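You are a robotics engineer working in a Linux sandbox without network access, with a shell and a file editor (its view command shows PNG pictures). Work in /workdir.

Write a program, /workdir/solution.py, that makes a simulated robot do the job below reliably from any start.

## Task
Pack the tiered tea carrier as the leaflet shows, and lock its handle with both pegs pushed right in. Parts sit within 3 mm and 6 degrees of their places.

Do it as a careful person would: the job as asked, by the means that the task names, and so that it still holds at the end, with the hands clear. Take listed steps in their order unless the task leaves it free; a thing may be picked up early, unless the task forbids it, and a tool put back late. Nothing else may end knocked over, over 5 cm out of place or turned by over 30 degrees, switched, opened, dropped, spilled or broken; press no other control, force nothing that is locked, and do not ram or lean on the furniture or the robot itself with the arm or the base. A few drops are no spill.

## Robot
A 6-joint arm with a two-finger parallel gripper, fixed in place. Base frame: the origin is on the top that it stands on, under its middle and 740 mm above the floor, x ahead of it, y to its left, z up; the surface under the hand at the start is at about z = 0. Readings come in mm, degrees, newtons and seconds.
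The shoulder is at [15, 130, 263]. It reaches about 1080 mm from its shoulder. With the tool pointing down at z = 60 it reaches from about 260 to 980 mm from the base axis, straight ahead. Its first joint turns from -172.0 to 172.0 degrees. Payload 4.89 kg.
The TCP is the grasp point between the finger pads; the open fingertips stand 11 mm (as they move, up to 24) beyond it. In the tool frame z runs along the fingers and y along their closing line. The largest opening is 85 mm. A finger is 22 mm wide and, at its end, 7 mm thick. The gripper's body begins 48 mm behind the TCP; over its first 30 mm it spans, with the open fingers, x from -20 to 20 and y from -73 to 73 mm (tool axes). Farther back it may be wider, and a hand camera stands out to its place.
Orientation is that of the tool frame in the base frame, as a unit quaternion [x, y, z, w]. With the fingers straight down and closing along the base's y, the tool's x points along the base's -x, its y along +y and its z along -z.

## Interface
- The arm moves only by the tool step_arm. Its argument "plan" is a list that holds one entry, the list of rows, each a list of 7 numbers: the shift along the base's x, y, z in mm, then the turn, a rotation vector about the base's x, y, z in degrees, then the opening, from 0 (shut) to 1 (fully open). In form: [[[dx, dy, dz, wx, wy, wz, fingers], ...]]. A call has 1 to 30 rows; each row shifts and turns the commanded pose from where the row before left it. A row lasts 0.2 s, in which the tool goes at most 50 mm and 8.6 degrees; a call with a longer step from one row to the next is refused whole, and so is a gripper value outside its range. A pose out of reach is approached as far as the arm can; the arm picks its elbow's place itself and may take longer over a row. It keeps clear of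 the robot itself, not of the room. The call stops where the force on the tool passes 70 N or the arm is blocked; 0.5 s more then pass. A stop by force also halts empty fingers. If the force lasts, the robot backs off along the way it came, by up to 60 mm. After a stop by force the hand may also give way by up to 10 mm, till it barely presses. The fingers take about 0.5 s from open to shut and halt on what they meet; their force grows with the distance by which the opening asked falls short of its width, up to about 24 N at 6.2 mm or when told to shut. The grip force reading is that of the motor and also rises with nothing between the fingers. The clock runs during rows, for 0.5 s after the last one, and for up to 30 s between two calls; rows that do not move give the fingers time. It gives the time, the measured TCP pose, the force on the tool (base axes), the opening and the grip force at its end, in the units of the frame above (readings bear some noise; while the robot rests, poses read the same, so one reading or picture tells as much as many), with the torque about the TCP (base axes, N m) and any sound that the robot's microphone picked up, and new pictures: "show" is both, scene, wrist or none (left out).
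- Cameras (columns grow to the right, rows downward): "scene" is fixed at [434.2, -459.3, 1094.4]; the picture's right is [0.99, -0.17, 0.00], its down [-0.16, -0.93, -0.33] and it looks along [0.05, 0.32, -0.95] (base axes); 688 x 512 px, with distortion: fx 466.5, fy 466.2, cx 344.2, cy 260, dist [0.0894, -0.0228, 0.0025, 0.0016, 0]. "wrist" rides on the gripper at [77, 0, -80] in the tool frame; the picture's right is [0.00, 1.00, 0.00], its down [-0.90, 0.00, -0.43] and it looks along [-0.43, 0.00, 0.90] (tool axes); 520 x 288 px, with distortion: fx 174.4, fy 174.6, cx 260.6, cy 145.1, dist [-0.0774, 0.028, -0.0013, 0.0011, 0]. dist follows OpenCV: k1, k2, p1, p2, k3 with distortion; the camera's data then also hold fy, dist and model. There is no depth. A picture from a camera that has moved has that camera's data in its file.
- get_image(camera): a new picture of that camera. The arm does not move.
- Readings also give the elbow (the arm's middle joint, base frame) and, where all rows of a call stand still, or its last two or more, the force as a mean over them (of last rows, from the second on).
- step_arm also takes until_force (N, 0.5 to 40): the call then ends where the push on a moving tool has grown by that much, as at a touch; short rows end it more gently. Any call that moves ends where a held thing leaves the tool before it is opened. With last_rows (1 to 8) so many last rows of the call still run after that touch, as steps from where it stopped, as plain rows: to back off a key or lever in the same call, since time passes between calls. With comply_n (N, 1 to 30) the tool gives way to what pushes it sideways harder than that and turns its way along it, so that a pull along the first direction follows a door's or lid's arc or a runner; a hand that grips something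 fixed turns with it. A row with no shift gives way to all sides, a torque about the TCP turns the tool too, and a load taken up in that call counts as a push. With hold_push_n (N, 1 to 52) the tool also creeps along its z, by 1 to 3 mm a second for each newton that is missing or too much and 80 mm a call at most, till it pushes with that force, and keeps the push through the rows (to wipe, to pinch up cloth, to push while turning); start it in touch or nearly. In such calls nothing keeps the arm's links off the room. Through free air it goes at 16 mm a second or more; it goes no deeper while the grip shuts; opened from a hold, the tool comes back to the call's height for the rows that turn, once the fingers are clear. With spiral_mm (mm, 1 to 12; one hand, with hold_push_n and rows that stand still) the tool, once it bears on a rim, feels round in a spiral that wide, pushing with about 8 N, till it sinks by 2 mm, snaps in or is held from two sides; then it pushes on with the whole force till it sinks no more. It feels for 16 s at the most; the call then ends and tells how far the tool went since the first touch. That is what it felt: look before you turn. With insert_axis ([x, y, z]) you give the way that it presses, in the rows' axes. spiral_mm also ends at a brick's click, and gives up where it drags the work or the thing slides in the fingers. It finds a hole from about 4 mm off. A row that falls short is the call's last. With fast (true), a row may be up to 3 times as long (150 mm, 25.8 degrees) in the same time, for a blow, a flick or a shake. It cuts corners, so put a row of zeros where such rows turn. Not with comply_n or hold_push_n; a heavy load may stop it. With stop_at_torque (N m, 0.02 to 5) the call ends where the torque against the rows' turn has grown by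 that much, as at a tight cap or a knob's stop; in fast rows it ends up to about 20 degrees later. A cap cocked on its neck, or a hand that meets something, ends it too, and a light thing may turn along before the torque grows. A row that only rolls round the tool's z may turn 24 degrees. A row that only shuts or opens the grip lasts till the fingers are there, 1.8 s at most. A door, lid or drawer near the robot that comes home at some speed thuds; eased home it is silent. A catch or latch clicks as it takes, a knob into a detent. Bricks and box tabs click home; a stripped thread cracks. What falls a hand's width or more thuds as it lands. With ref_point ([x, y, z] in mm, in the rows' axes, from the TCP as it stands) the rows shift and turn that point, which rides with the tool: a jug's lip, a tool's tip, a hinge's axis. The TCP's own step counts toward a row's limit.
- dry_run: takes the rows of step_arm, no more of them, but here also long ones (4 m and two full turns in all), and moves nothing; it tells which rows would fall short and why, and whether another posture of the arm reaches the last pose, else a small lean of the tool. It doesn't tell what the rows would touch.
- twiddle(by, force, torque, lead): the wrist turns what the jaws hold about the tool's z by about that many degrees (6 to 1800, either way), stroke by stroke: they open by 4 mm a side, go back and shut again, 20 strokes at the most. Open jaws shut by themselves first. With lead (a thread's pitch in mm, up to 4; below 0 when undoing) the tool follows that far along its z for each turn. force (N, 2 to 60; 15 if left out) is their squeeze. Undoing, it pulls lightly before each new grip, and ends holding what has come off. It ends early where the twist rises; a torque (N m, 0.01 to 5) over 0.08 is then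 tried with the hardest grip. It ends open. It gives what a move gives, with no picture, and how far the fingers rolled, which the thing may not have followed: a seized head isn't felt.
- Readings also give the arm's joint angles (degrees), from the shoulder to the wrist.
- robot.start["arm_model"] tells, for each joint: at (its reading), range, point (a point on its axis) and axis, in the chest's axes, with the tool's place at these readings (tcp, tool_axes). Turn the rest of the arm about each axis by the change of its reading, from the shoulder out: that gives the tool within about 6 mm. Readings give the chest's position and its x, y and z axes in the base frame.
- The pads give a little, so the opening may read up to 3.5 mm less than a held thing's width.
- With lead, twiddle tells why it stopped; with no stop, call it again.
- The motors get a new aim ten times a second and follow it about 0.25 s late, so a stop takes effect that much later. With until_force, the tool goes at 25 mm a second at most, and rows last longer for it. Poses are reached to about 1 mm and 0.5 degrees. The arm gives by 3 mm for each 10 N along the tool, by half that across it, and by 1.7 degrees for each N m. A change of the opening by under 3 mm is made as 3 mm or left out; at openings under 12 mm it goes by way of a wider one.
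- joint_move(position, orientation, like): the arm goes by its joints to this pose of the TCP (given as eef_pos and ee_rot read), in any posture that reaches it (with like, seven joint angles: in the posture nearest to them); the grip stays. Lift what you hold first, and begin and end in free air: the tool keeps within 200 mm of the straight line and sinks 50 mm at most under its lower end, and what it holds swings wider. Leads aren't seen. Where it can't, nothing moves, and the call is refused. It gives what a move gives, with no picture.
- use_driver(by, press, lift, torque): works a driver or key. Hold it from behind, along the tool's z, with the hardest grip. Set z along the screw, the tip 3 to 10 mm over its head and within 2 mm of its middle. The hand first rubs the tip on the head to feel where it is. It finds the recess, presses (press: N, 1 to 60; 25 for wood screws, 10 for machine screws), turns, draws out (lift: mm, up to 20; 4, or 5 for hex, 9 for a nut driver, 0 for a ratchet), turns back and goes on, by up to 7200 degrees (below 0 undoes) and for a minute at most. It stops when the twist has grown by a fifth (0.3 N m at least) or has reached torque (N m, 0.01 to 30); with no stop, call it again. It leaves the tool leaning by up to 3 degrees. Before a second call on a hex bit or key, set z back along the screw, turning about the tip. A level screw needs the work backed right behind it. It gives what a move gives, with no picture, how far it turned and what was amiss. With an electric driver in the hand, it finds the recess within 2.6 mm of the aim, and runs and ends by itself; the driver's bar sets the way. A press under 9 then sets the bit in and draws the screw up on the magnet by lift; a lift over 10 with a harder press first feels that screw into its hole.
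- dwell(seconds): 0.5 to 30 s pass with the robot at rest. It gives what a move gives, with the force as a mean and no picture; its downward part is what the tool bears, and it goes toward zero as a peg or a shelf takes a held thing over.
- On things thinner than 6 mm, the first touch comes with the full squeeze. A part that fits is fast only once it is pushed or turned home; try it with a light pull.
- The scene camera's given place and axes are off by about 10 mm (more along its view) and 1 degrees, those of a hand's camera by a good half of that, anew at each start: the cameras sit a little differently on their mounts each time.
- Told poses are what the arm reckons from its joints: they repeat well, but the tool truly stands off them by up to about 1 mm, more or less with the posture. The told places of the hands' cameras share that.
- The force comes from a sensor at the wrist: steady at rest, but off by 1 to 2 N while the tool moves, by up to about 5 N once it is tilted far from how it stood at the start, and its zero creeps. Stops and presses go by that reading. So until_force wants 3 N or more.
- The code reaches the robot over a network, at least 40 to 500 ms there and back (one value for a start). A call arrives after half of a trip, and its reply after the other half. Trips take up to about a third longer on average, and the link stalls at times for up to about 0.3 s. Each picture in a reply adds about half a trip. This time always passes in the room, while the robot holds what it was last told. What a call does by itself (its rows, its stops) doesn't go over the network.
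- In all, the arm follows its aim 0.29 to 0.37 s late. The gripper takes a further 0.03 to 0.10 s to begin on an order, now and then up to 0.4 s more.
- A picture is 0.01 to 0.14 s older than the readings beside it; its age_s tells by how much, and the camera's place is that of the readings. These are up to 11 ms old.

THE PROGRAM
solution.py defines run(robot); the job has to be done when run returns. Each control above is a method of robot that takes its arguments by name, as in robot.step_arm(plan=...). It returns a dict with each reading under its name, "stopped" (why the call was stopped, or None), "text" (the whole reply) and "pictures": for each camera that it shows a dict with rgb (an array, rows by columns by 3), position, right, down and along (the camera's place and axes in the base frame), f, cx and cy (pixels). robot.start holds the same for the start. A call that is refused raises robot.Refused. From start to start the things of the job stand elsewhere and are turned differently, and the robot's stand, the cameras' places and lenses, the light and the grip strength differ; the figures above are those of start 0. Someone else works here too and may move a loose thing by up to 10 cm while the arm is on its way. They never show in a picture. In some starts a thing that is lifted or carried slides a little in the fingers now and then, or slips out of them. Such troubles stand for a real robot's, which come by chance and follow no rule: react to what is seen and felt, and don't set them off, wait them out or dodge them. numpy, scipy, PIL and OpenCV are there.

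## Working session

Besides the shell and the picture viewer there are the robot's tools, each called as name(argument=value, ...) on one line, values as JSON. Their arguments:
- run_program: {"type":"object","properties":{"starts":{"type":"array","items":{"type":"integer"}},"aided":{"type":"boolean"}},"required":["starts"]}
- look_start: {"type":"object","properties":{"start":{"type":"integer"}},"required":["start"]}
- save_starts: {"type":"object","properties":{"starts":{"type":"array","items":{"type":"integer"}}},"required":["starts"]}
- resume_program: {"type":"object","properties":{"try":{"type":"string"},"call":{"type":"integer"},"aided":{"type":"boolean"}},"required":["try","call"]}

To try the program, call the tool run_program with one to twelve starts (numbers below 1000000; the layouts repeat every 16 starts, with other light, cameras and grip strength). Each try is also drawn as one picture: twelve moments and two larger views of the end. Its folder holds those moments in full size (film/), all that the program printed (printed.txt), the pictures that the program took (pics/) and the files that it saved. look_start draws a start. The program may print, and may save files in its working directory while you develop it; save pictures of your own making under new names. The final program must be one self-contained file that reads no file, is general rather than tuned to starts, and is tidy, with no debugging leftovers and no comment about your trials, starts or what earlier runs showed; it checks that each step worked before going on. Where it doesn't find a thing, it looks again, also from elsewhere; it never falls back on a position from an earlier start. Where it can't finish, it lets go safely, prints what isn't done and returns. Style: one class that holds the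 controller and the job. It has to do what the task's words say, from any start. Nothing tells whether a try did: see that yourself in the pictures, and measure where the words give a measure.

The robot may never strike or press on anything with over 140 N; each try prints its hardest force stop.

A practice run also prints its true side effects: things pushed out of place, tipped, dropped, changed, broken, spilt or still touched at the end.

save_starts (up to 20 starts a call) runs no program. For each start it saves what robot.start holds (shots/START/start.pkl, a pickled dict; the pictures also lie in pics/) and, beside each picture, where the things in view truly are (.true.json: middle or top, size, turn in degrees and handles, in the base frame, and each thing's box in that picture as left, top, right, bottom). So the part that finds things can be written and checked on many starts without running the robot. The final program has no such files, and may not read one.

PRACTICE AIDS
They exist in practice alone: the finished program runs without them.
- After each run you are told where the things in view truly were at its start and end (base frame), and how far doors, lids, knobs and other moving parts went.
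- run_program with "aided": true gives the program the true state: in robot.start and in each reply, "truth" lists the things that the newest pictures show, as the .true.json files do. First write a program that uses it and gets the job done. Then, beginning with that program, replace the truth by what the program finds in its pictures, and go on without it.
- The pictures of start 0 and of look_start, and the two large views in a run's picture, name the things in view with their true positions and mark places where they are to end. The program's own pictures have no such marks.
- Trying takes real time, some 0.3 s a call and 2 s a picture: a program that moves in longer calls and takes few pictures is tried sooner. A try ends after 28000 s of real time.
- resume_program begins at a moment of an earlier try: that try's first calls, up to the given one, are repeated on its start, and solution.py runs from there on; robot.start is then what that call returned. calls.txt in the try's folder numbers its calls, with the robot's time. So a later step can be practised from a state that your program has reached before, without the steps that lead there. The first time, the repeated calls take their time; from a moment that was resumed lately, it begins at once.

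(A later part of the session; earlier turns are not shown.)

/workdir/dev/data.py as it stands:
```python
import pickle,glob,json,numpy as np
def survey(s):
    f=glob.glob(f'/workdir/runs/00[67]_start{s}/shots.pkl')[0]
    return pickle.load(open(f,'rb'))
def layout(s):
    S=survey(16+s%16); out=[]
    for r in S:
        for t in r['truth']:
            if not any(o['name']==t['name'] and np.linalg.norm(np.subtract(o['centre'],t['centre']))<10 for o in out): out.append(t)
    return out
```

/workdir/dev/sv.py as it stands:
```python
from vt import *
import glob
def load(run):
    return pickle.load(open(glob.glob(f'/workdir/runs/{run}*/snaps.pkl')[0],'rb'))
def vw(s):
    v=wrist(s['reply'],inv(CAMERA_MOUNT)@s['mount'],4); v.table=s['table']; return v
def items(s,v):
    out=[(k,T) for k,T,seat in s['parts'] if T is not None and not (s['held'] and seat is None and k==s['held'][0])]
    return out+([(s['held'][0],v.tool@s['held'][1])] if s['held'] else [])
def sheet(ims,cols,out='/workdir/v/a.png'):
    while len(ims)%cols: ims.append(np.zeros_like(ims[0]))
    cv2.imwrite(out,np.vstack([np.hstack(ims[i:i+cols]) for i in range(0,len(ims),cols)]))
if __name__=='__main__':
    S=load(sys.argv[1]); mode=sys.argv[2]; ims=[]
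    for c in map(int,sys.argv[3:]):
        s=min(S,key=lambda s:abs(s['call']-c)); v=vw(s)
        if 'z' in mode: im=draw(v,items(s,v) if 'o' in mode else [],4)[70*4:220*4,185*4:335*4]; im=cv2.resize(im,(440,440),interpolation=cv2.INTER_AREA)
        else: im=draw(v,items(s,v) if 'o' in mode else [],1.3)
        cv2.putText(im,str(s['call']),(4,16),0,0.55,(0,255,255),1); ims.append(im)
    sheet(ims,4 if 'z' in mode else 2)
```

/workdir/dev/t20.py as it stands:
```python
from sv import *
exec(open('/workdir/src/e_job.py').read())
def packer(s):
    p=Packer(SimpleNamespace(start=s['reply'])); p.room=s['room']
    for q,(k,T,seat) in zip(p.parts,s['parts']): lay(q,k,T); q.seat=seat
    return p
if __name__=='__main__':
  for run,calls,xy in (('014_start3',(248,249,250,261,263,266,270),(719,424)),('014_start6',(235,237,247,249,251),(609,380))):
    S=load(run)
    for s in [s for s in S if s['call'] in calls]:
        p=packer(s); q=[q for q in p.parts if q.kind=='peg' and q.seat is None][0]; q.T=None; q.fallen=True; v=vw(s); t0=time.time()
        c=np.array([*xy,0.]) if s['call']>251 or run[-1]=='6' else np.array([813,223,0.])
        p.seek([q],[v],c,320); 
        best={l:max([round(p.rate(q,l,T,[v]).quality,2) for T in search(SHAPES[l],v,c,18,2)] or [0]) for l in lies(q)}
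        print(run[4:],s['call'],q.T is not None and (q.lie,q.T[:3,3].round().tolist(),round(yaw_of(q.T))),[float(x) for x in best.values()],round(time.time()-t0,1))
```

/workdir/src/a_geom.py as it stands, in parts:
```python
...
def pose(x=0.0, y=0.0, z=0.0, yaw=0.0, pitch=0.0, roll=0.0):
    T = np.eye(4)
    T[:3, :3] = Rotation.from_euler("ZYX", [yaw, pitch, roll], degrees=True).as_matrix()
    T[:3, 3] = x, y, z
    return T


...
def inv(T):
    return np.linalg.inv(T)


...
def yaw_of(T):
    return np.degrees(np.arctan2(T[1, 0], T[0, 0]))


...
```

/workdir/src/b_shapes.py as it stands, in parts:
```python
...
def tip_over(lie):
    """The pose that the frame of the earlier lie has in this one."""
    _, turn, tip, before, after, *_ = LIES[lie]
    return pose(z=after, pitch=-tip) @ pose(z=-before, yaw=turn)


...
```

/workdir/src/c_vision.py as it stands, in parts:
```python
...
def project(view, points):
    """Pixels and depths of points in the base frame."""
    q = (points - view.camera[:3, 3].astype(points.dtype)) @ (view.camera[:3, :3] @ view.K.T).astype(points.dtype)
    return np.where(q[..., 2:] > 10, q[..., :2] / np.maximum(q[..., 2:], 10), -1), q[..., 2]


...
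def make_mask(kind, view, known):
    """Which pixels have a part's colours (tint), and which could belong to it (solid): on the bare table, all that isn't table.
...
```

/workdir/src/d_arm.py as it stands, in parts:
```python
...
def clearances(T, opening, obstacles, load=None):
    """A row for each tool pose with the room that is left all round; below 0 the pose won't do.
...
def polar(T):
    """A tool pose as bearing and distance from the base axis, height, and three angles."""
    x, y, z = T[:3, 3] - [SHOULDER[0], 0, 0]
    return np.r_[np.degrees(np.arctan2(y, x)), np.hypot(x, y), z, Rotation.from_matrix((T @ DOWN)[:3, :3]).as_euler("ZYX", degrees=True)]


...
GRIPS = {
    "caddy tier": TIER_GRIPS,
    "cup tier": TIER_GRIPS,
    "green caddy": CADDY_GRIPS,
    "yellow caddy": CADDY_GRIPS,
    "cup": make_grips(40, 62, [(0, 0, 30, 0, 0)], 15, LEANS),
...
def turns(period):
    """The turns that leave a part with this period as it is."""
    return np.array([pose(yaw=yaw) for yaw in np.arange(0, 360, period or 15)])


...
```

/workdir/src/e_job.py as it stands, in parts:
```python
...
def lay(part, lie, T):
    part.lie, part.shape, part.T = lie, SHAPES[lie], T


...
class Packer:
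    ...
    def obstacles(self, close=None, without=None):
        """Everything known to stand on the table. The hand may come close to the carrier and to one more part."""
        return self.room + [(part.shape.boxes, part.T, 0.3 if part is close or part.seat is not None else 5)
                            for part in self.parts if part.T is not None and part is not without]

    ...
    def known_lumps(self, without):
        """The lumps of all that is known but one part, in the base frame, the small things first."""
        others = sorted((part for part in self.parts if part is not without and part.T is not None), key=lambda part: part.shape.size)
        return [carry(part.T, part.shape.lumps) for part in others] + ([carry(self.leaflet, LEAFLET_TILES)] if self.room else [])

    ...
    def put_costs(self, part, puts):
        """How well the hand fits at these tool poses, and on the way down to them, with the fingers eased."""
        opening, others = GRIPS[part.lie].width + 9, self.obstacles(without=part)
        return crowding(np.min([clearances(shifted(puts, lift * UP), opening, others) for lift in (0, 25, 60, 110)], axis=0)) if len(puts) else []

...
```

```bash
cd /workdir && grep -v thud runs/017_start9/log.txt | grep -E "EXAM|DROP|TROUBLE|hunted|SET|stop:" | cut -c1-150 | head -40; echo; grep -v thud runs/017_start0/log.txt | grep -E "EXAM|DROP|TROUBLE|hunted|SET|stop:|leaflet" | cut -c1-150 | head -20
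```

```text
[33] DROPPED caddy tier (570 -25 228)
[33] TROUBLE the caddy tier slipped out of the fingers
[37] hunted caddy tier (572 30 -0 158 0)
[64] DROPPED green caddy (687 -130 259)
[64] TROUBLE the green caddy slipped out of the fingers
[80]  EXAM green caddy 4 r0.78 tilt 0 z 27 | true tilt 0 z 44 err (0 -0 -0)
[80] hunted green caddy (679 -176 27 0 0)
[95]  SET DOWN
[107]  EXAM green caddy 4 r0.90 tilt 1 z -0 | true tilt 0 z 17 err (-0 0 -1)
[107] hunted green caddy (557 51 -0 0 0)
[133] DROPPED yellow caddy (681 -146 257)
[133] TROUBLE the yellow caddy slipped out of the fingers
[148]  EXAM yellow caddy on its side 4 r0.17 tilt 90 z 0 | true tilt 0 z 38 err (140 -215 -14)
[156]  EXAM yellow caddy 4 r0.65 tilt 0 z 21 | true tilt 0 z 38 err (0 0 -0)
[156] hunted yellow caddy (681 -146 21 0 0)
[172]  SET DOWN
[184]  EXAM yellow caddy 4 r0.89 tilt 0 z -0 | true tilt 0 z 17 err (-0 -1 -1)
[184] hunted yellow caddy (586 120 -0 -0 0)
[225] DROPPED cup (516 -299 220)
[225] TROUBLE the cup slipped out of the fingers
[240]  EXAM cup 4 r0.86 tilt 1 z 0 | true tilt 0 z 17 err (-0 -1 -0)
[240] hunted cup (505 -304 0 -0 0)
[264] DROPPED cup (589 -427 222)
[264] TROUBLE the cup slipped out of the fingers
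[266]   stop: None [('heard', 'crash')] (-0.3 0.3 0.1) 85.3
[281]  EXAM cup upside down 4 r0.18 tilt 180 z 0 | true tilt 0 z 84 err (-89 37 -67)
[294]  EXAM cup 4 none (35 223 0) ([700.0, -173.0, 84.0], 0)
[301]  EXAM cup 4 none (71 254 26) ([700.0, -173.0, 84.0], 0)
[307]  EXAM cup 4 none (107 280 83) ([700.0, -173.0, 84.0], 0)
[313] TROUBLE there is no clear way
[317]  EXAM cup on its side 3 r0.53 tilt 85 z 90 | true tilt 0 z 84 err (-570 238 24)
[323]  EXAM cup on its side 4 r0.69 tilt 85 z 202 | true tilt 0 z 84 err (-599 341 136)
[323] hunted cup on its side (100 165 202 83 0)
[347] TROUBLE the fingers didn't close on the cup
[357] TROUBLE the fingers didn't close on the cup
[367] TROUBLE the fingers didn't close on the cup
[377] TROUBLE the fingers didn't close on the cup
[387] TROUBLE the fingers didn't close on the cup
[397] TROUBLE the fingers didn't close on the cup
[407] TROUBLE the fingers didn't close on the cup

[13] leaflet (832 36 -51)
[16] leaflet (832 20 -48)
[49] DROPPED green caddy (383 -33 259)
[49] TROUBLE the green caddy slipped out of the fingers
[65]  EXAM green caddy 4 r0.93 tilt 1 z -0 | true tilt 0 z 17 err (0 -0 -1)
[65] hunted green caddy (368 -30 -0 0 0)
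[89] DROPPED yellow caddy (465 270 257)
[89] TROUBLE the yellow caddy slipped out of the fingers
[103]  EXAM yellow caddy 4 r0.89 tilt 1 z -0 | true tilt 0 z 17 err (-0 0 -1)
[103] hunted yellow caddy (461 279 -0 0 0)
[127] DROPPED cup tier (545 125 230)
[127] TROUBLE the cup tier slipped out of the fingers
[142]  EXAM cup tier 4 r0.91 tilt 7 z 9 | true tilt 7 z 34 err (0 -0 0)
[142] hunted cup tier (511 148 9 116 7)
[168] DROPPED cup (598 -64 220)
[168] TROUBLE the cup slipped out of the fingers
[182]  EXAM cup 4 r0.84 tilt 0 z 0 | true tilt 0 z 17 err (-0 -0 -0)
[182] hunted cup (614 -73 0 -0 0)
[205] DROPPED cup (674 -314 222)
[205] TROUBLE the cup slipped out of the fingers
```

```bash
cd /workdir && grep -v thud runs/017_start6/log.txt | grep -E "EXAM|DROP|TROUBLE|hunted|SET|stop:" | cut -c1-150 | sed -n 1,70p | awk 'NR>22'; echo; grep -v thud runs/017_start0/log.txt | grep -E "EXAM|DROP|TROUBLE|hunted|SET|stop:|GRASP" | cut -c1-150 | awk -F'[][]' '$2>200' | head -12
```

```text
[226] hunted cup tier (384 337 34 83 44)
[243]  EXAM cup tier 4 r0.90 tilt 44 z 34 | true tilt 43 z 53 err (1 1 -1)
[243] hunted cup tier (384 338 34 83 44)
[269] DROPPED cup (585 305 220)
[269] TROUBLE the cup slipped out of the fingers
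[283]  EXAM cup 4 r0.88 tilt 0 z 0 | true tilt 0 z 17 err (1 -1 -0)
[283] hunted cup (599 293 0 -0 0)
[307] DROPPED cup (676 332 222)
[307] TROUBLE the cup slipped out of the fingers
[322]  EXAM cup 4 r0.80 tilt 0 z 13 | true tilt 0 z 30 err (1 -1 -0)
[322] hunted cup (693 330 13 -0 0)
[352]  SET DOWN
[364]  EXAM cup 4 r0.88 tilt 0 z 0 | true tilt 0 z 17 err (1 0 -0)
[364] hunted cup (520 -3 0 -0 0)
[372] DROPPED cup (548 159 221)
[372] TROUBLE the cup slipped out of the fingers
[389]  EXAM cup 4 none (412 287 5) ([467.0, 320.0, 84.0], 0)
[395]  EXAM cup 4 r0.86 tilt 1 z 0 | true tilt 0 z 17 err (1 -0 -0)
[395] hunted cup (494 149 0 0 0)
[448] DROPPED peg (443 251 244)
[448] TROUBLE the peg slipped out of the fingers
[463]  EXAM peg on end 4 r0.75 tilt 88 z 0 | true tilt 90 z 22 err (2 0 -0)
[463] hunted peg on end (602 293 0 36 0)
[502]  SET DOWN
[515]  EXAM peg on end 4 r0.63 tilt 87 z 1 | true tilt 90 z 22 err (1 -1 1)
[515] hunted peg on end (645 306 0 -59 0)
[532]  SET DOWN
[544]  EXAM peg on end 4 r0.79 tilt 88 z 0 | true tilt 90 z 22 err (-0 -0 -0)
[544] hunted peg on end (272 408 0 -180 0)
[561]  SET DOWN
[574]  EXAM peg on end 4 r0.64 tilt 87 z 0 | true tilt 90 z 22 err (1 -1 -0)
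[574] hunted peg on end (646 305 0 -59 0)
[591]  SET DOWN
[603]  EXAM peg on end 4 r0.83 tilt 88 z 0 | true tilt 90 z 22 err (0 0 0)
[603] hunted peg on end (272 408 0 179 0)
[620]  SET DOWN
[633]  EXAM peg on end 4 r0.73 tilt 87 z -0 | true tilt 90 z 22 err (1 -1 -0)
[633] hunted peg on end (645 305 -0 -61 0)
[642] TROUBLE the peg slipped out of the fingers
[658]  EXAM peg 4 none (390 565 10) ([389.0, 567.0, 22.0], 90)
[662] TROUBLE there is no clear way
[664]  EXAM peg on its left side 3 r0.41 tilt 90 z 44 | true tilt 90 z 22 err (219 93 30)
[672]  EXAM peg 4 none (586 649 44) ([389.0, 567.0, 22.0], 90)
[686]  EXAM peg on its right side 4 r0.76 tilt 91 z 271 | true tilt 0 z 161 err (-295 -426 118)
[686] hunted peg on its right side (155 -147 271 180 0)
[701]  EXAM peg 4 r0.56 tilt 0 z 139 | true tilt 0 z 161 err (-320 -484 -12)
[701] hunted peg (131 -209 139 21 0)
[716]  EXAM peg on end 4 r0.72 tilt 90 z 166 | true tilt 0 z 161 err (-355 -562 27)

[205] DROPPED cup (674 -314 222)
[205] TROUBLE the cup slipped out of the fingers
[219]  EXAM cup 4 r0.84 tilt 0 z 1 | true tilt 0 z 17 err (0 -0 0)
[219] hunted cup (680 -330 0 -0 0)
[220] GRASP cup ('(-28 704 37 135 -8 0)', 1) cpu 0.4 t 558.0
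[235] GRASP cup ('(-36 827 37 -110 -8 -0)', 1) cpu 0.3 t 594.6
[243] DROPPED cup (622 -71 222)
[243] TROUBLE the cup slipped out of the fingers
[257]  EXAM cup on its side 4 r0.80 tilt 85 z 0 | true tilt 85 z 19 err (0 -0 0)
[257] hunted cup on its side (594 -105 0 44 0)
[258] GRASP cup on its side None cpu 0.9 t 643.5
[258] GRASP cup on its side None cpu 0.8 t 643.5
```

```bash
cd /workdir/dev && export OMP_NUM_THREADS=1 OPENBLAS_NUM_THREADS=1 && cat vt.py | head -30 && cat > t29.py <<'EOF'
from t20 import *
def setup(run,call,kind):
    S=load(run); s=min(S,key=lambda s:abs(s['call']-call)); p=packer(s); p.leaflet=s['leaflet']; p.mount=s['mount']; p.table=s['table']
    p.in_reach=lambda path: True
    return S,s,p
if __name__=='__main__':
    S,s,p=setup('017_start6',515,'peg')
    q=[q for q in p.parts if q.kind=='peg' and q.seat is None][0]
    lay(q,'peg on end',pose(645,306,0,-59))
    g=GRIPS['peg on end']; tip=tip_over('peg on end')
    spots=np.array([pose(520,-3),pose(272,408)])
    targets=(spots[:,None]@turns(30)).reshape(-1,4,4)@inv(tip)
    puts=p.put_costs(q,(targets[:,None]@g.poses).reshape(-1,4,4)).reshape(len(targets),-1).min(0)
    takes=q.T@g.poses
    cl=clearances(takes,g.wide,p.obstacles(q))
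    for i,T in enumerate(g.poses):
        print(polar(T)[3:].round(),'take',cl[i].min().round(1),cl[i].argmin(),'put',puts[i].round(2))
    print(cl.shape)
EOF
python3 t29.py
```

```text
import sys,time,pickle
sys.path.insert(0,'/workdir/dev')
for f in ('a_geom','b_shapes','c_vision','d_arm'): exec(open(f'/workdir/src/{f}.py').read())
from data import *
NAME={'carrier frame':'frame','caddy tier':'caddy tier','cup tier':'cup tier','carrier lid':'lid','carrier handle':'handle','green tea caddy':'green caddy','yellow tea caddy':'yellow caddy','tasting cup':'cup','locking peg':'peg','tea carrier leaflet':'leaflet'}
def truepose(t):
    T=pose(*t['centre'][:2],0,t['yaw'])
    return T@pose(yaw=180)@pose(-12.7) if 'peg' in t['name'] else T
def told(p):
    T=np.eye(4); T[:3,:3]=Rotation.from_matrix(np.stack([p['right'],p['down'],p['along']],1)).as_matrix(); T[:3,3]=p['position']; return T
def wrist(r,corr=np.eye(4),margin=9):
    p=r['pictures']['wrist']; tool=told(p)@inv(CAMERA_MOUNT); tool[:3,3]=r['eef_pos']
    v=make_view(p,tool@CAMERA_MOUNT@corr); v.tool=tool; mask_hand(v,r['opening'],margin); v.table=table_tone(v); return v
def scene(r):
    p=r['pictures']['scene']; v=make_view(p,told(p)); v.table=table_tone(v); return v
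def draw(v,items,scale=2,gamma=0.7):
    im=(255*(v.rgb[...,::-1]/255.)**gamma).astype(np.uint8); im[v.valid==0,0]=120
    im=cv2.resize(im,None,fx=scale,fy=scale,interpolation=cv2.INTER_CUBIC)
    for k,T in items:
        m=match_edges(SHAPES[k],T,v,1.5)
        if m is None: continue
        for u,c in zip(project(v,carry(T,m.points))[0],m.close): cv2.circle(im,tuple((((u+.5)*scale-.5)*8).round().astype(int).tolist()),8,(255,255,0) if c else (255,0,255),-1,cv2.LINE_AA,3)
    return im
[0. 0. 0.] take 3.9 36 put inf
[ 0. -8.  0.] take 3.9 36 put inf
[0. 8. 0.] take 3.9 36 put inf
[  0. -16.   0.] take 3.8 36 put inf
[ 0. 16.  0.] take 3.8 36 put inf
[  0. -24.   0.] take -4.0 48 put inf
[ 0. 24.  0.] take 3.7 36 put inf
[  0. -32.   0.] take -18.4 48 put inf
[ 0. 32.  0.] take 3.6 36 put inf
[  0. -40.   0.] take -35.5 48 put inf
[ 0. 40.  0.] take 3.4 36 put inf
[  0. -48.   0.] take -45.6 48 put 0.56
[ 0. 48.  0.] take 3.1 36 put inf
[  0. -56.   0.] take -53.0 48 put 0.34
[180.   0.   0.] take 3.9 36 put inf
[180.  -8.   0.] take 3.9 36 put inf
[180.   8.   0.] take 3.9 36 put inf
[180. -16.   0.] take 3.8 36 put inf
[180.  16.   0.] take 3.8 36 put inf
[180. -24.   0.] take 3.7 36 put inf
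[180.  24.   0.] take -4.0 48 put inf
[180. -32.   0.] take 3.6 36 put inf
[180.  32.   0.] take -18.4 48 put inf
[180. -40.   0.] take 3.4 36 put inf
[180.  40.   0.] take -35.5 48 put 0.82
[180. -48.   0.] take 3.1 36 put inf
[180.  48.   0.] take -45.6 48 put 0.56
[180. -56.   0.] take 2.9 36 put inf
(28, 51)
```

```bash
cd /workdir/dev && export OMP_NUM_THREADS=1 OPENBLAS_NUM_THREADS=1 && cat > t30.py <<'EOF'
from t29 import *
S,s,p=setup('017_start0',257,'cup')
q=[q for q in p.parts if q.kind=='cup' and q.seat is None][0]
lay(q,'cup on its side',pose(594,-105,0,44))
print([(x.kind,x.T is not None and (x.T[:3,3].round().tolist(),round(yaw_of(x.T)))) for x in p.parts])
g=GRIPS[q.lie]
takes=q.T@g.poses
for wide in (g.wide,g.width+10):
  cl=clearances(takes,wide,p.obstacles(q))
  print([(int(polar(T)[3].round()),int(polar(T)[4].round()),float(c.min().round()),int(c.argmin())) for T,c in zip(g.poses,cl)])
EOF
python3 t30.py; python3 sv.py 017_start0 o 251 253 255 257
```

```text
[('frame', ([524.0, -26.0, 0.0], 45)), ('caddy tier', ([524.0, -27.0, 13.0], -134)), ('green caddy', ([500.0, -51.0, 23.0], -179)), ('yellow caddy', ([547.0, -2.0, 23.0], 16)), ('cup tier', ([523.0, -27.0, 59.0], -135)), ('cup', ([490.0, -60.0, 69.0], -135)), ('cup', ([594.0, -105.0, 0.0], 44)), ('cup', ([523.0, -27.0, 69.0], 135)), ('lid', ([719.0, -125.0, -0.0], 136)), ('handle', ([316.0, -134.0, 0.0], 133)), ('peg', ([466.0, -186.0, 0.0], -128)), ('peg', ([520.0, -198.0, 0.0], 11))]
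[(0, 0, -14.0, 28), (0, -8, -14.0, 28), (0, 8, -14.0, 28), (0, -16, -15.0, 28), (0, 16, -14.0, 28), (0, -24, -15.0, 28), (0, 24, -14.0, 28), (0, -32, -16.0, 28), (0, 32, -13.0, 28), (0, -40, -16.0, 28), (0, 40, -13.0, 28), (0, -48, -16.0, 25), (0, 48, -13.0, 25), (0, -56, -16.0, 25), (180, 0, -14.0, 28), (180, -8, -14.0, 28), (180, 8, -14.0, 28), (180, -16, -14.0, 28), (180, 16, -15.0, 28), (180, -24, -14.0, 28), (180, 24, -15.0, 28), (180, -32, -13.0, 28), (180, 32, -16.0, 28), (180, -40, -13.0, 28), (180, 40, -16.0, 28), (180, -48, -13.0, 25), (180, 48, -16.0, 25), (180, -56, -29.0, 37)]
[(0, 0, -14.0, 28), (0, -8, -14.0, 28), (0, 8, -14.0, 28), (0, -16, -15.0, 28), (0, 16, -14.0, 28), (0, -24, -15.0, 28), (0, 24, -14.0, 28), (0, -32, -16.0, 28), (0, 32, -13.0, 28), (0, -40, -16.0, 28), (0, 40, -13.0, 28), (0, -48, -16.0, 25), (0, 48, -13.0, 25), (0, -56, -16.0, 25), (180, 0, -14.0, 28), (180, -8, -14.0, 28), (180, 8, -14.0, 28), (180, -16, -14.0, 28), (180, 16, -15.0, 28), (180, -24, -14.0, 28), (180, 24, -15.0, 28), (180, -32, -13.0, 28), (180, 32, -16.0, 28), (180, -40, -13.0, 28), (180, 40, -16.0, 28), (180, -48, -13.0, 25), (180, 48, -16.0, 25), (180, -56, -29.0, 37)]
```

View /workdir/v/a.png

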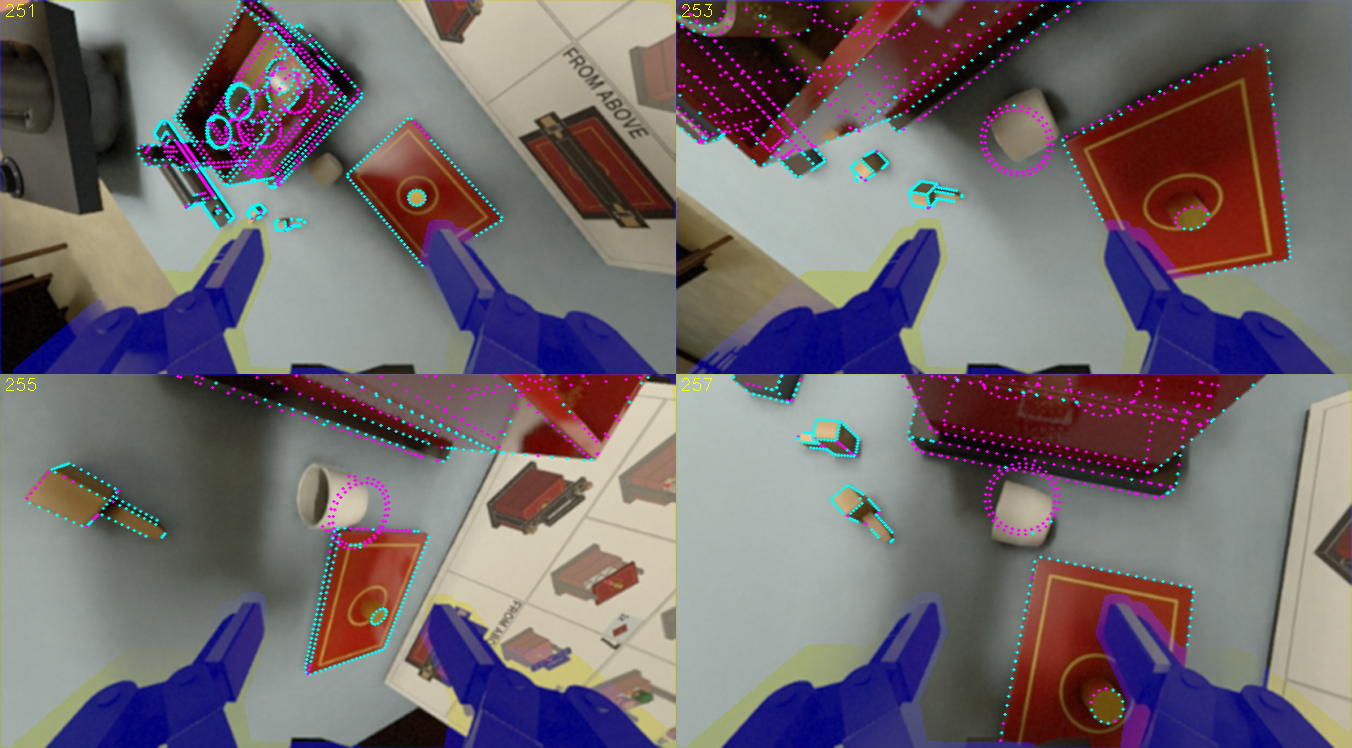

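```bash
cd /workdir/dev && export OMP_NUM_THREADS=1 OPENBLAS_NUM_THREADS=1 && awk -F'[][]' '$2>=633 && $2<=660' ../runs/017_start6/log.txt | cut -c1-150; python3 sv.py 017_start6 n 648 650 652 654 656 658
```

```text
[633]  EXAM peg on end 4 r0.73 tilt 87 z -0 | true tilt 90 z 22 err (1 -1 -0)
[633] hunted peg on end (645 305 -0 -61 0)
[634] GRASP peg on end None cpu 0.6 t 1631.3
[635] GRASP peg on end ('(28 660 27 -61 0 0)', 1) cpu 0.5 t 1631.3
[636]  track peg on end True (0.0 0.0 0.0) False
[637]  track peg on end True (0.0 0.0 0.0) False
[639]  closed 16.0
[642]   stop: stopped in row 26: the held thing left the tool; the commanded pose is [('heard', 'thud')] (-0.8 0.4 -0.4) 0.0
[642] TROUBLE the peg slipped out of the fingers
[658]  EXAM peg 4 none (390 565 10) ([389.0, 567.0, 22.0], 90)
```

View /workdir/v/a.png

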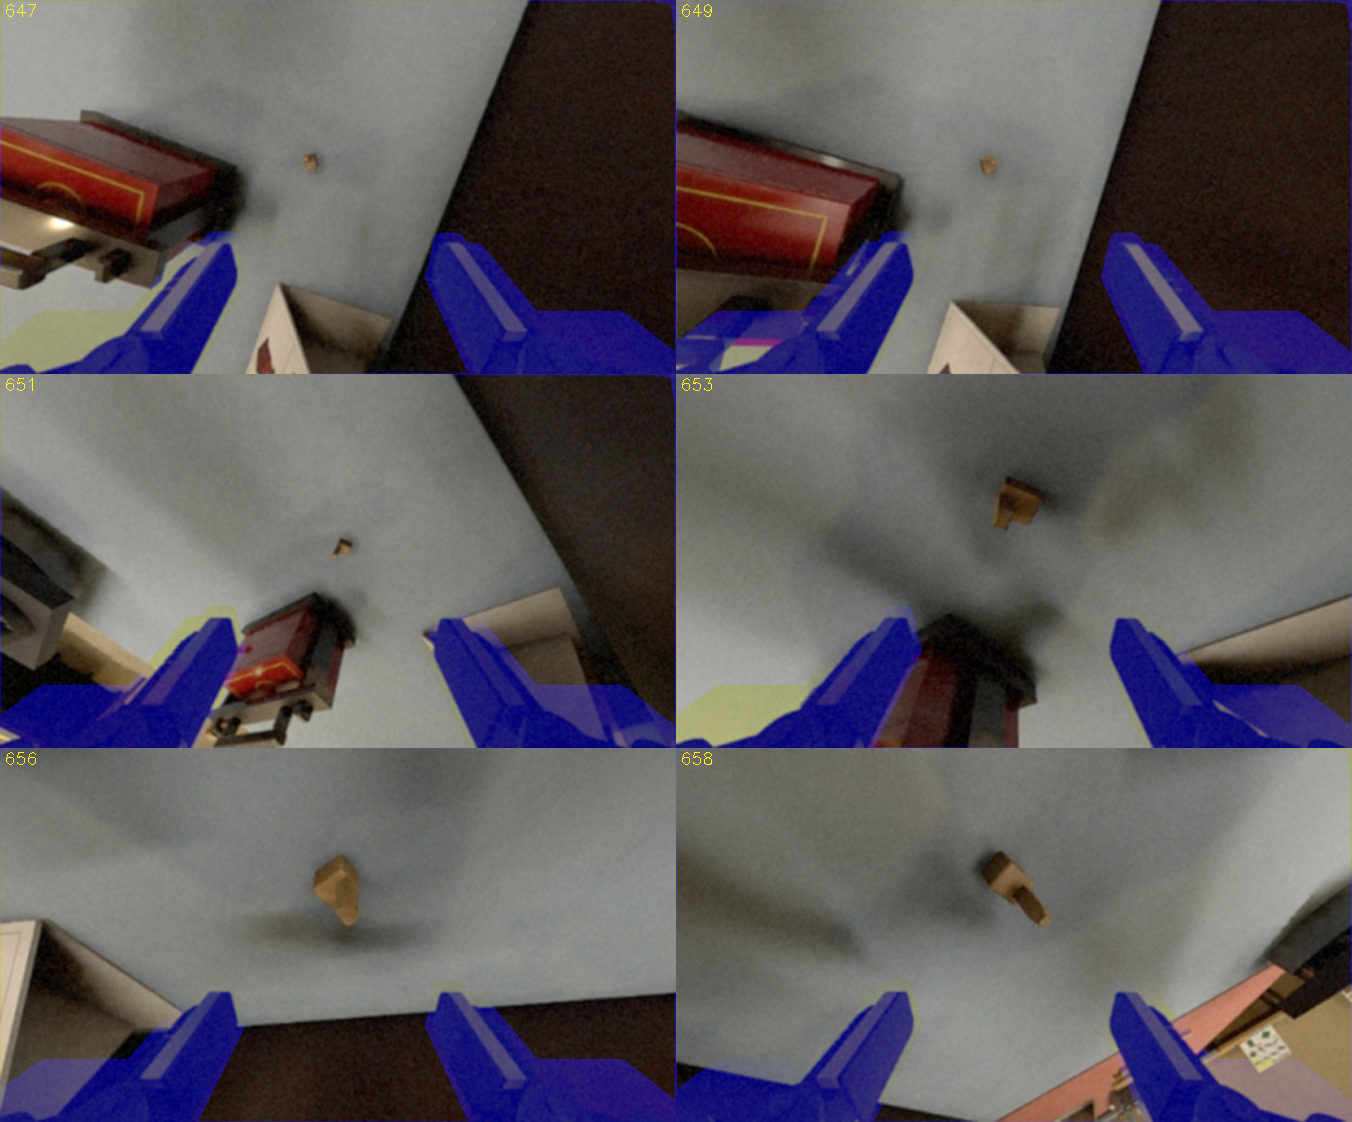

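```bash
cd /workdir/dev && export OMP_NUM_THREADS=1 OPENBLAS_NUM_THREADS=1 && cat > t31.py <<'EOF'
from t29 import *
S,s,p=setup('017_start6',658,'peg')
q=[q for q in p.parts if q.kind=='peg' and q.seat is None][0]
vs=[vw(x) for x in S if x['call'] in (647,653,656,658)]
for v in vs:
    uv=project(v,np.array([[389,567,10.]]))[0][0].round().astype(int); r=2 if v is vs[0] else 5
    t=(v.tone-v.table)[uv[1]-r:uv[1]+r+1,uv[0]-r:uv[0]+r+1].reshape(-1,3)
    m=make_mask('peg',v,p.known_lumps(q))
    print(np.percentile(t,[10,50,90],axis=0).round(2).T.tolist(), m.tint[uv[1]-r:uv[1]+r+1,uv[0]-r:uv[0]+r+1].mean().round(2), m.solid[uv[1]-r:uv[1]+r+1,uv[0]-r:uv[0]+r+1].mean().round(2))
EOF
python3 t31.py; cat t22.py; cat drops.py | head -40
```

```text
[[0.3, 0.34, 0.38], [-0.6, -0.49, -0.39], [-1.08, -0.7, -0.46]] 1.0 1.0
[[0.4, 0.49, 0.57], [-0.71, -0.5, -0.32], [-2.02, -1.74, -1.45]] 0.09 1.0
[[0.35, 0.37, 0.39], [-0.68, -0.59, -0.52], [-0.93, -0.64, -0.53]] 1.0 1.0
[[0.31, 0.35, 0.43], [-0.61, -0.47, -0.42], [-1.0, -0.55, -0.46]] 0.99 1.0
from drops import *
import sys
sel=sys.argv[1].split(','); ims=[]; R=[]
for c in cases():
    if not any(c.kind.endswith(k) for k in sel): continue
    s=c.snaps[-1]; V=[vw(x) for x in c.snaps]; p=packer(s); p.leaflet=p.room and p.room[1][1]
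    q=min([q for q in p.parts if q.kind==c.kind and q.T is not None],key=lambda q:np.linalg.norm(q.T[:2,3]-c.centre[:2])); K=p.known_lumps(q)
    t0=time.time(); f=find_lie(c.kind,V,K,c.centre+[12,-9,0])
    if f is None: print('NONE',c.run[5:],c.call,c.kind,c.tilt,int(c.centre[2])); continue
    lie,T,r=f.lie,f.T,f.rating; O=T@own_frame(lie); m=carry(O,SHAPES[c.kind].middle[None])[0]
    nxt=max((g for g in f.fits if g.lie!=lie or abs(wrap(yaw_of(g.T)-yaw_of(T)))>60),key=lambda g:g.rating,default=None)
    ok=abs(tilt_of(O)-c.tilt)<(12 if SHAPES[c.kind].size<50 else 3) and np.linalg.norm(m-c.centre)<4; R.append(ok)
    if not ok or r<0.65 or '-v' in sys.argv: print('ok ' if ok else 'BAD',c.run[5:],c.call,c.kind,c.tilt,int(c.centre[2]),'|',lie[len(c.kind):],round(tilt_of(O)),(m-c.centre).round().astype(int).tolist(),f'{r:.2f}',np.round(f.parts,2),nxt and f'{nxt.lie[len(c.kind):]} {nxt.rating:.2f}',f'{time.time()-t0:.1f}s')
    if not ok or r<0.6:
        for v in V[1:]:
            k=close_up(make_mask(c.kind,v,K),c.centre,2*SHAPES[c.kind].size); A=(k.K@inv(v.K))[:2]
            im=cv2.warpAffine(draw(v,[],1),A,(128,128)); mk=np.dstack([k.solid*255]*3).astype(np.uint8); mk[k.valid==0]=(90,0,0)
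            for q in (im,mk): cv2.drawContours(q,cv2.findContours(silhouette(k,carry(T,SHAPES[lie].lumps)),0,1)[0],-1,(0,0,255))
            cv2.putText(im,f"{c.run[5:]}/{c.call}",(2,12),0,0.4,(0,255,255),1); ims+=[im,mk]
print(sum(R),len(R))
if ims: sheet(ims,12)
from t20 import *
import re
def cases(runs=('016',)):
    for d in sorted(sum((glob.glob(f'/workdir/runs/{r}_start*') for r in runs),[])):
        S=pickle.load(open(d+'/snaps.pkl','rb')); log=open(d+'/log.txt').read()
        for m in re.finditer(r'\[(\d+)\] DROPPED ([a-z ]+) \(([-\d ]+)\)\n(?:.*dry.*\n)*\[(\d+)\] LANDED.*\n(?:.*(?:dry|IDX|TROUBLE).*\n)*\[(\d+)\]   THEN (\[.*\]) ([-\d.]+) (\d+)',log):
            a,b=int(m[4]),int(m[5]); ss=[s for s in S if a<=s['call']<=b]
            yield SimpleNamespace(run=d.split('_')[-1],call=a,kind=m[2],at=np.array([float(x) for x in m[3].split()]),snaps=ss,centre=np.array(eval(m[6])),yaw=float(m[7]),tilt=int(m[8]))
if __name__=='__main__':
    ims=[]
    for c in cases():
        if c.tilt<3 and c.centre[2]<27: continue
        for s in c.snaps[2:3]:
            v=vw(s); u=project(v,c.centre[None])[0][0]; im=draw(v,[],1); n=90 if c.kind not in('lid','handle','cup tier') else 240
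            im=cv2.getRectSubPix(im,(n,n),tuple(map(float,u))); im=cv2.resize(im,(180,180),interpolation=cv2.INTER_CUBIC)
            cv2.putText(im,f"{c.run[5:]}/{c.call} t{c.tilt} z{c.centre[2]:.0f}",(2,12),0,0.4,(0,255,255),1); ims.append(im)
    sheet(ims,8)
```

```bash
cd /workdir/dev && grep -l "locate(" t2*.py; cat t21.py | head -24; cat ed.py
```

```text
from t20 import *
ims=[]
for run,calls,xy in (('014_start3',(261,263,266,294),(719,424)),('014_start6',(235,237,249,251),(609,380))):
    S=load(run); print([s['call'] for s in S if s['call']>225])
    for c in calls:
        s=min(S,key=lambda s:abs(s['call']-c)); v=vw(s)
        u=project(v,np.array([[*xy,15.]]))[0][0]; im=draw(v,[],1)
        im=cv2.getRectSubPix(im,(60,60),tuple(map(float,u))); im=cv2.resize(im,(360,360),interpolation=cv2.INTER_CUBIC)
        cv2.putText(im,f"{s['call']} {v.camera[:3,3].round()}",(4,16),0,0.5,(0,255,255),1); ims.append(im)
sheet(ims,4)
def edit(p, pairs):
    s=open(p).read()
    for a,b in pairs:
        assert s.count(a)==1,(p,s.count(a),a[:70])
        s=s.replace(a,b)
    open(p,'w').write(s)
def between(p,start,end,new):
    s=open(p).read(); i=s.index(start); j=s.index(end,i) if end else len(s)
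    open(p,'w').write(s[:i]+new+s[j:])
G,B,V,A,J,T=['/workdir/'+x for x in ('src/a_geom.py','src/b_shapes.py','src/c_vision.py','src/d_arm.py','src/e_job.py','dev/tail.py')]
```

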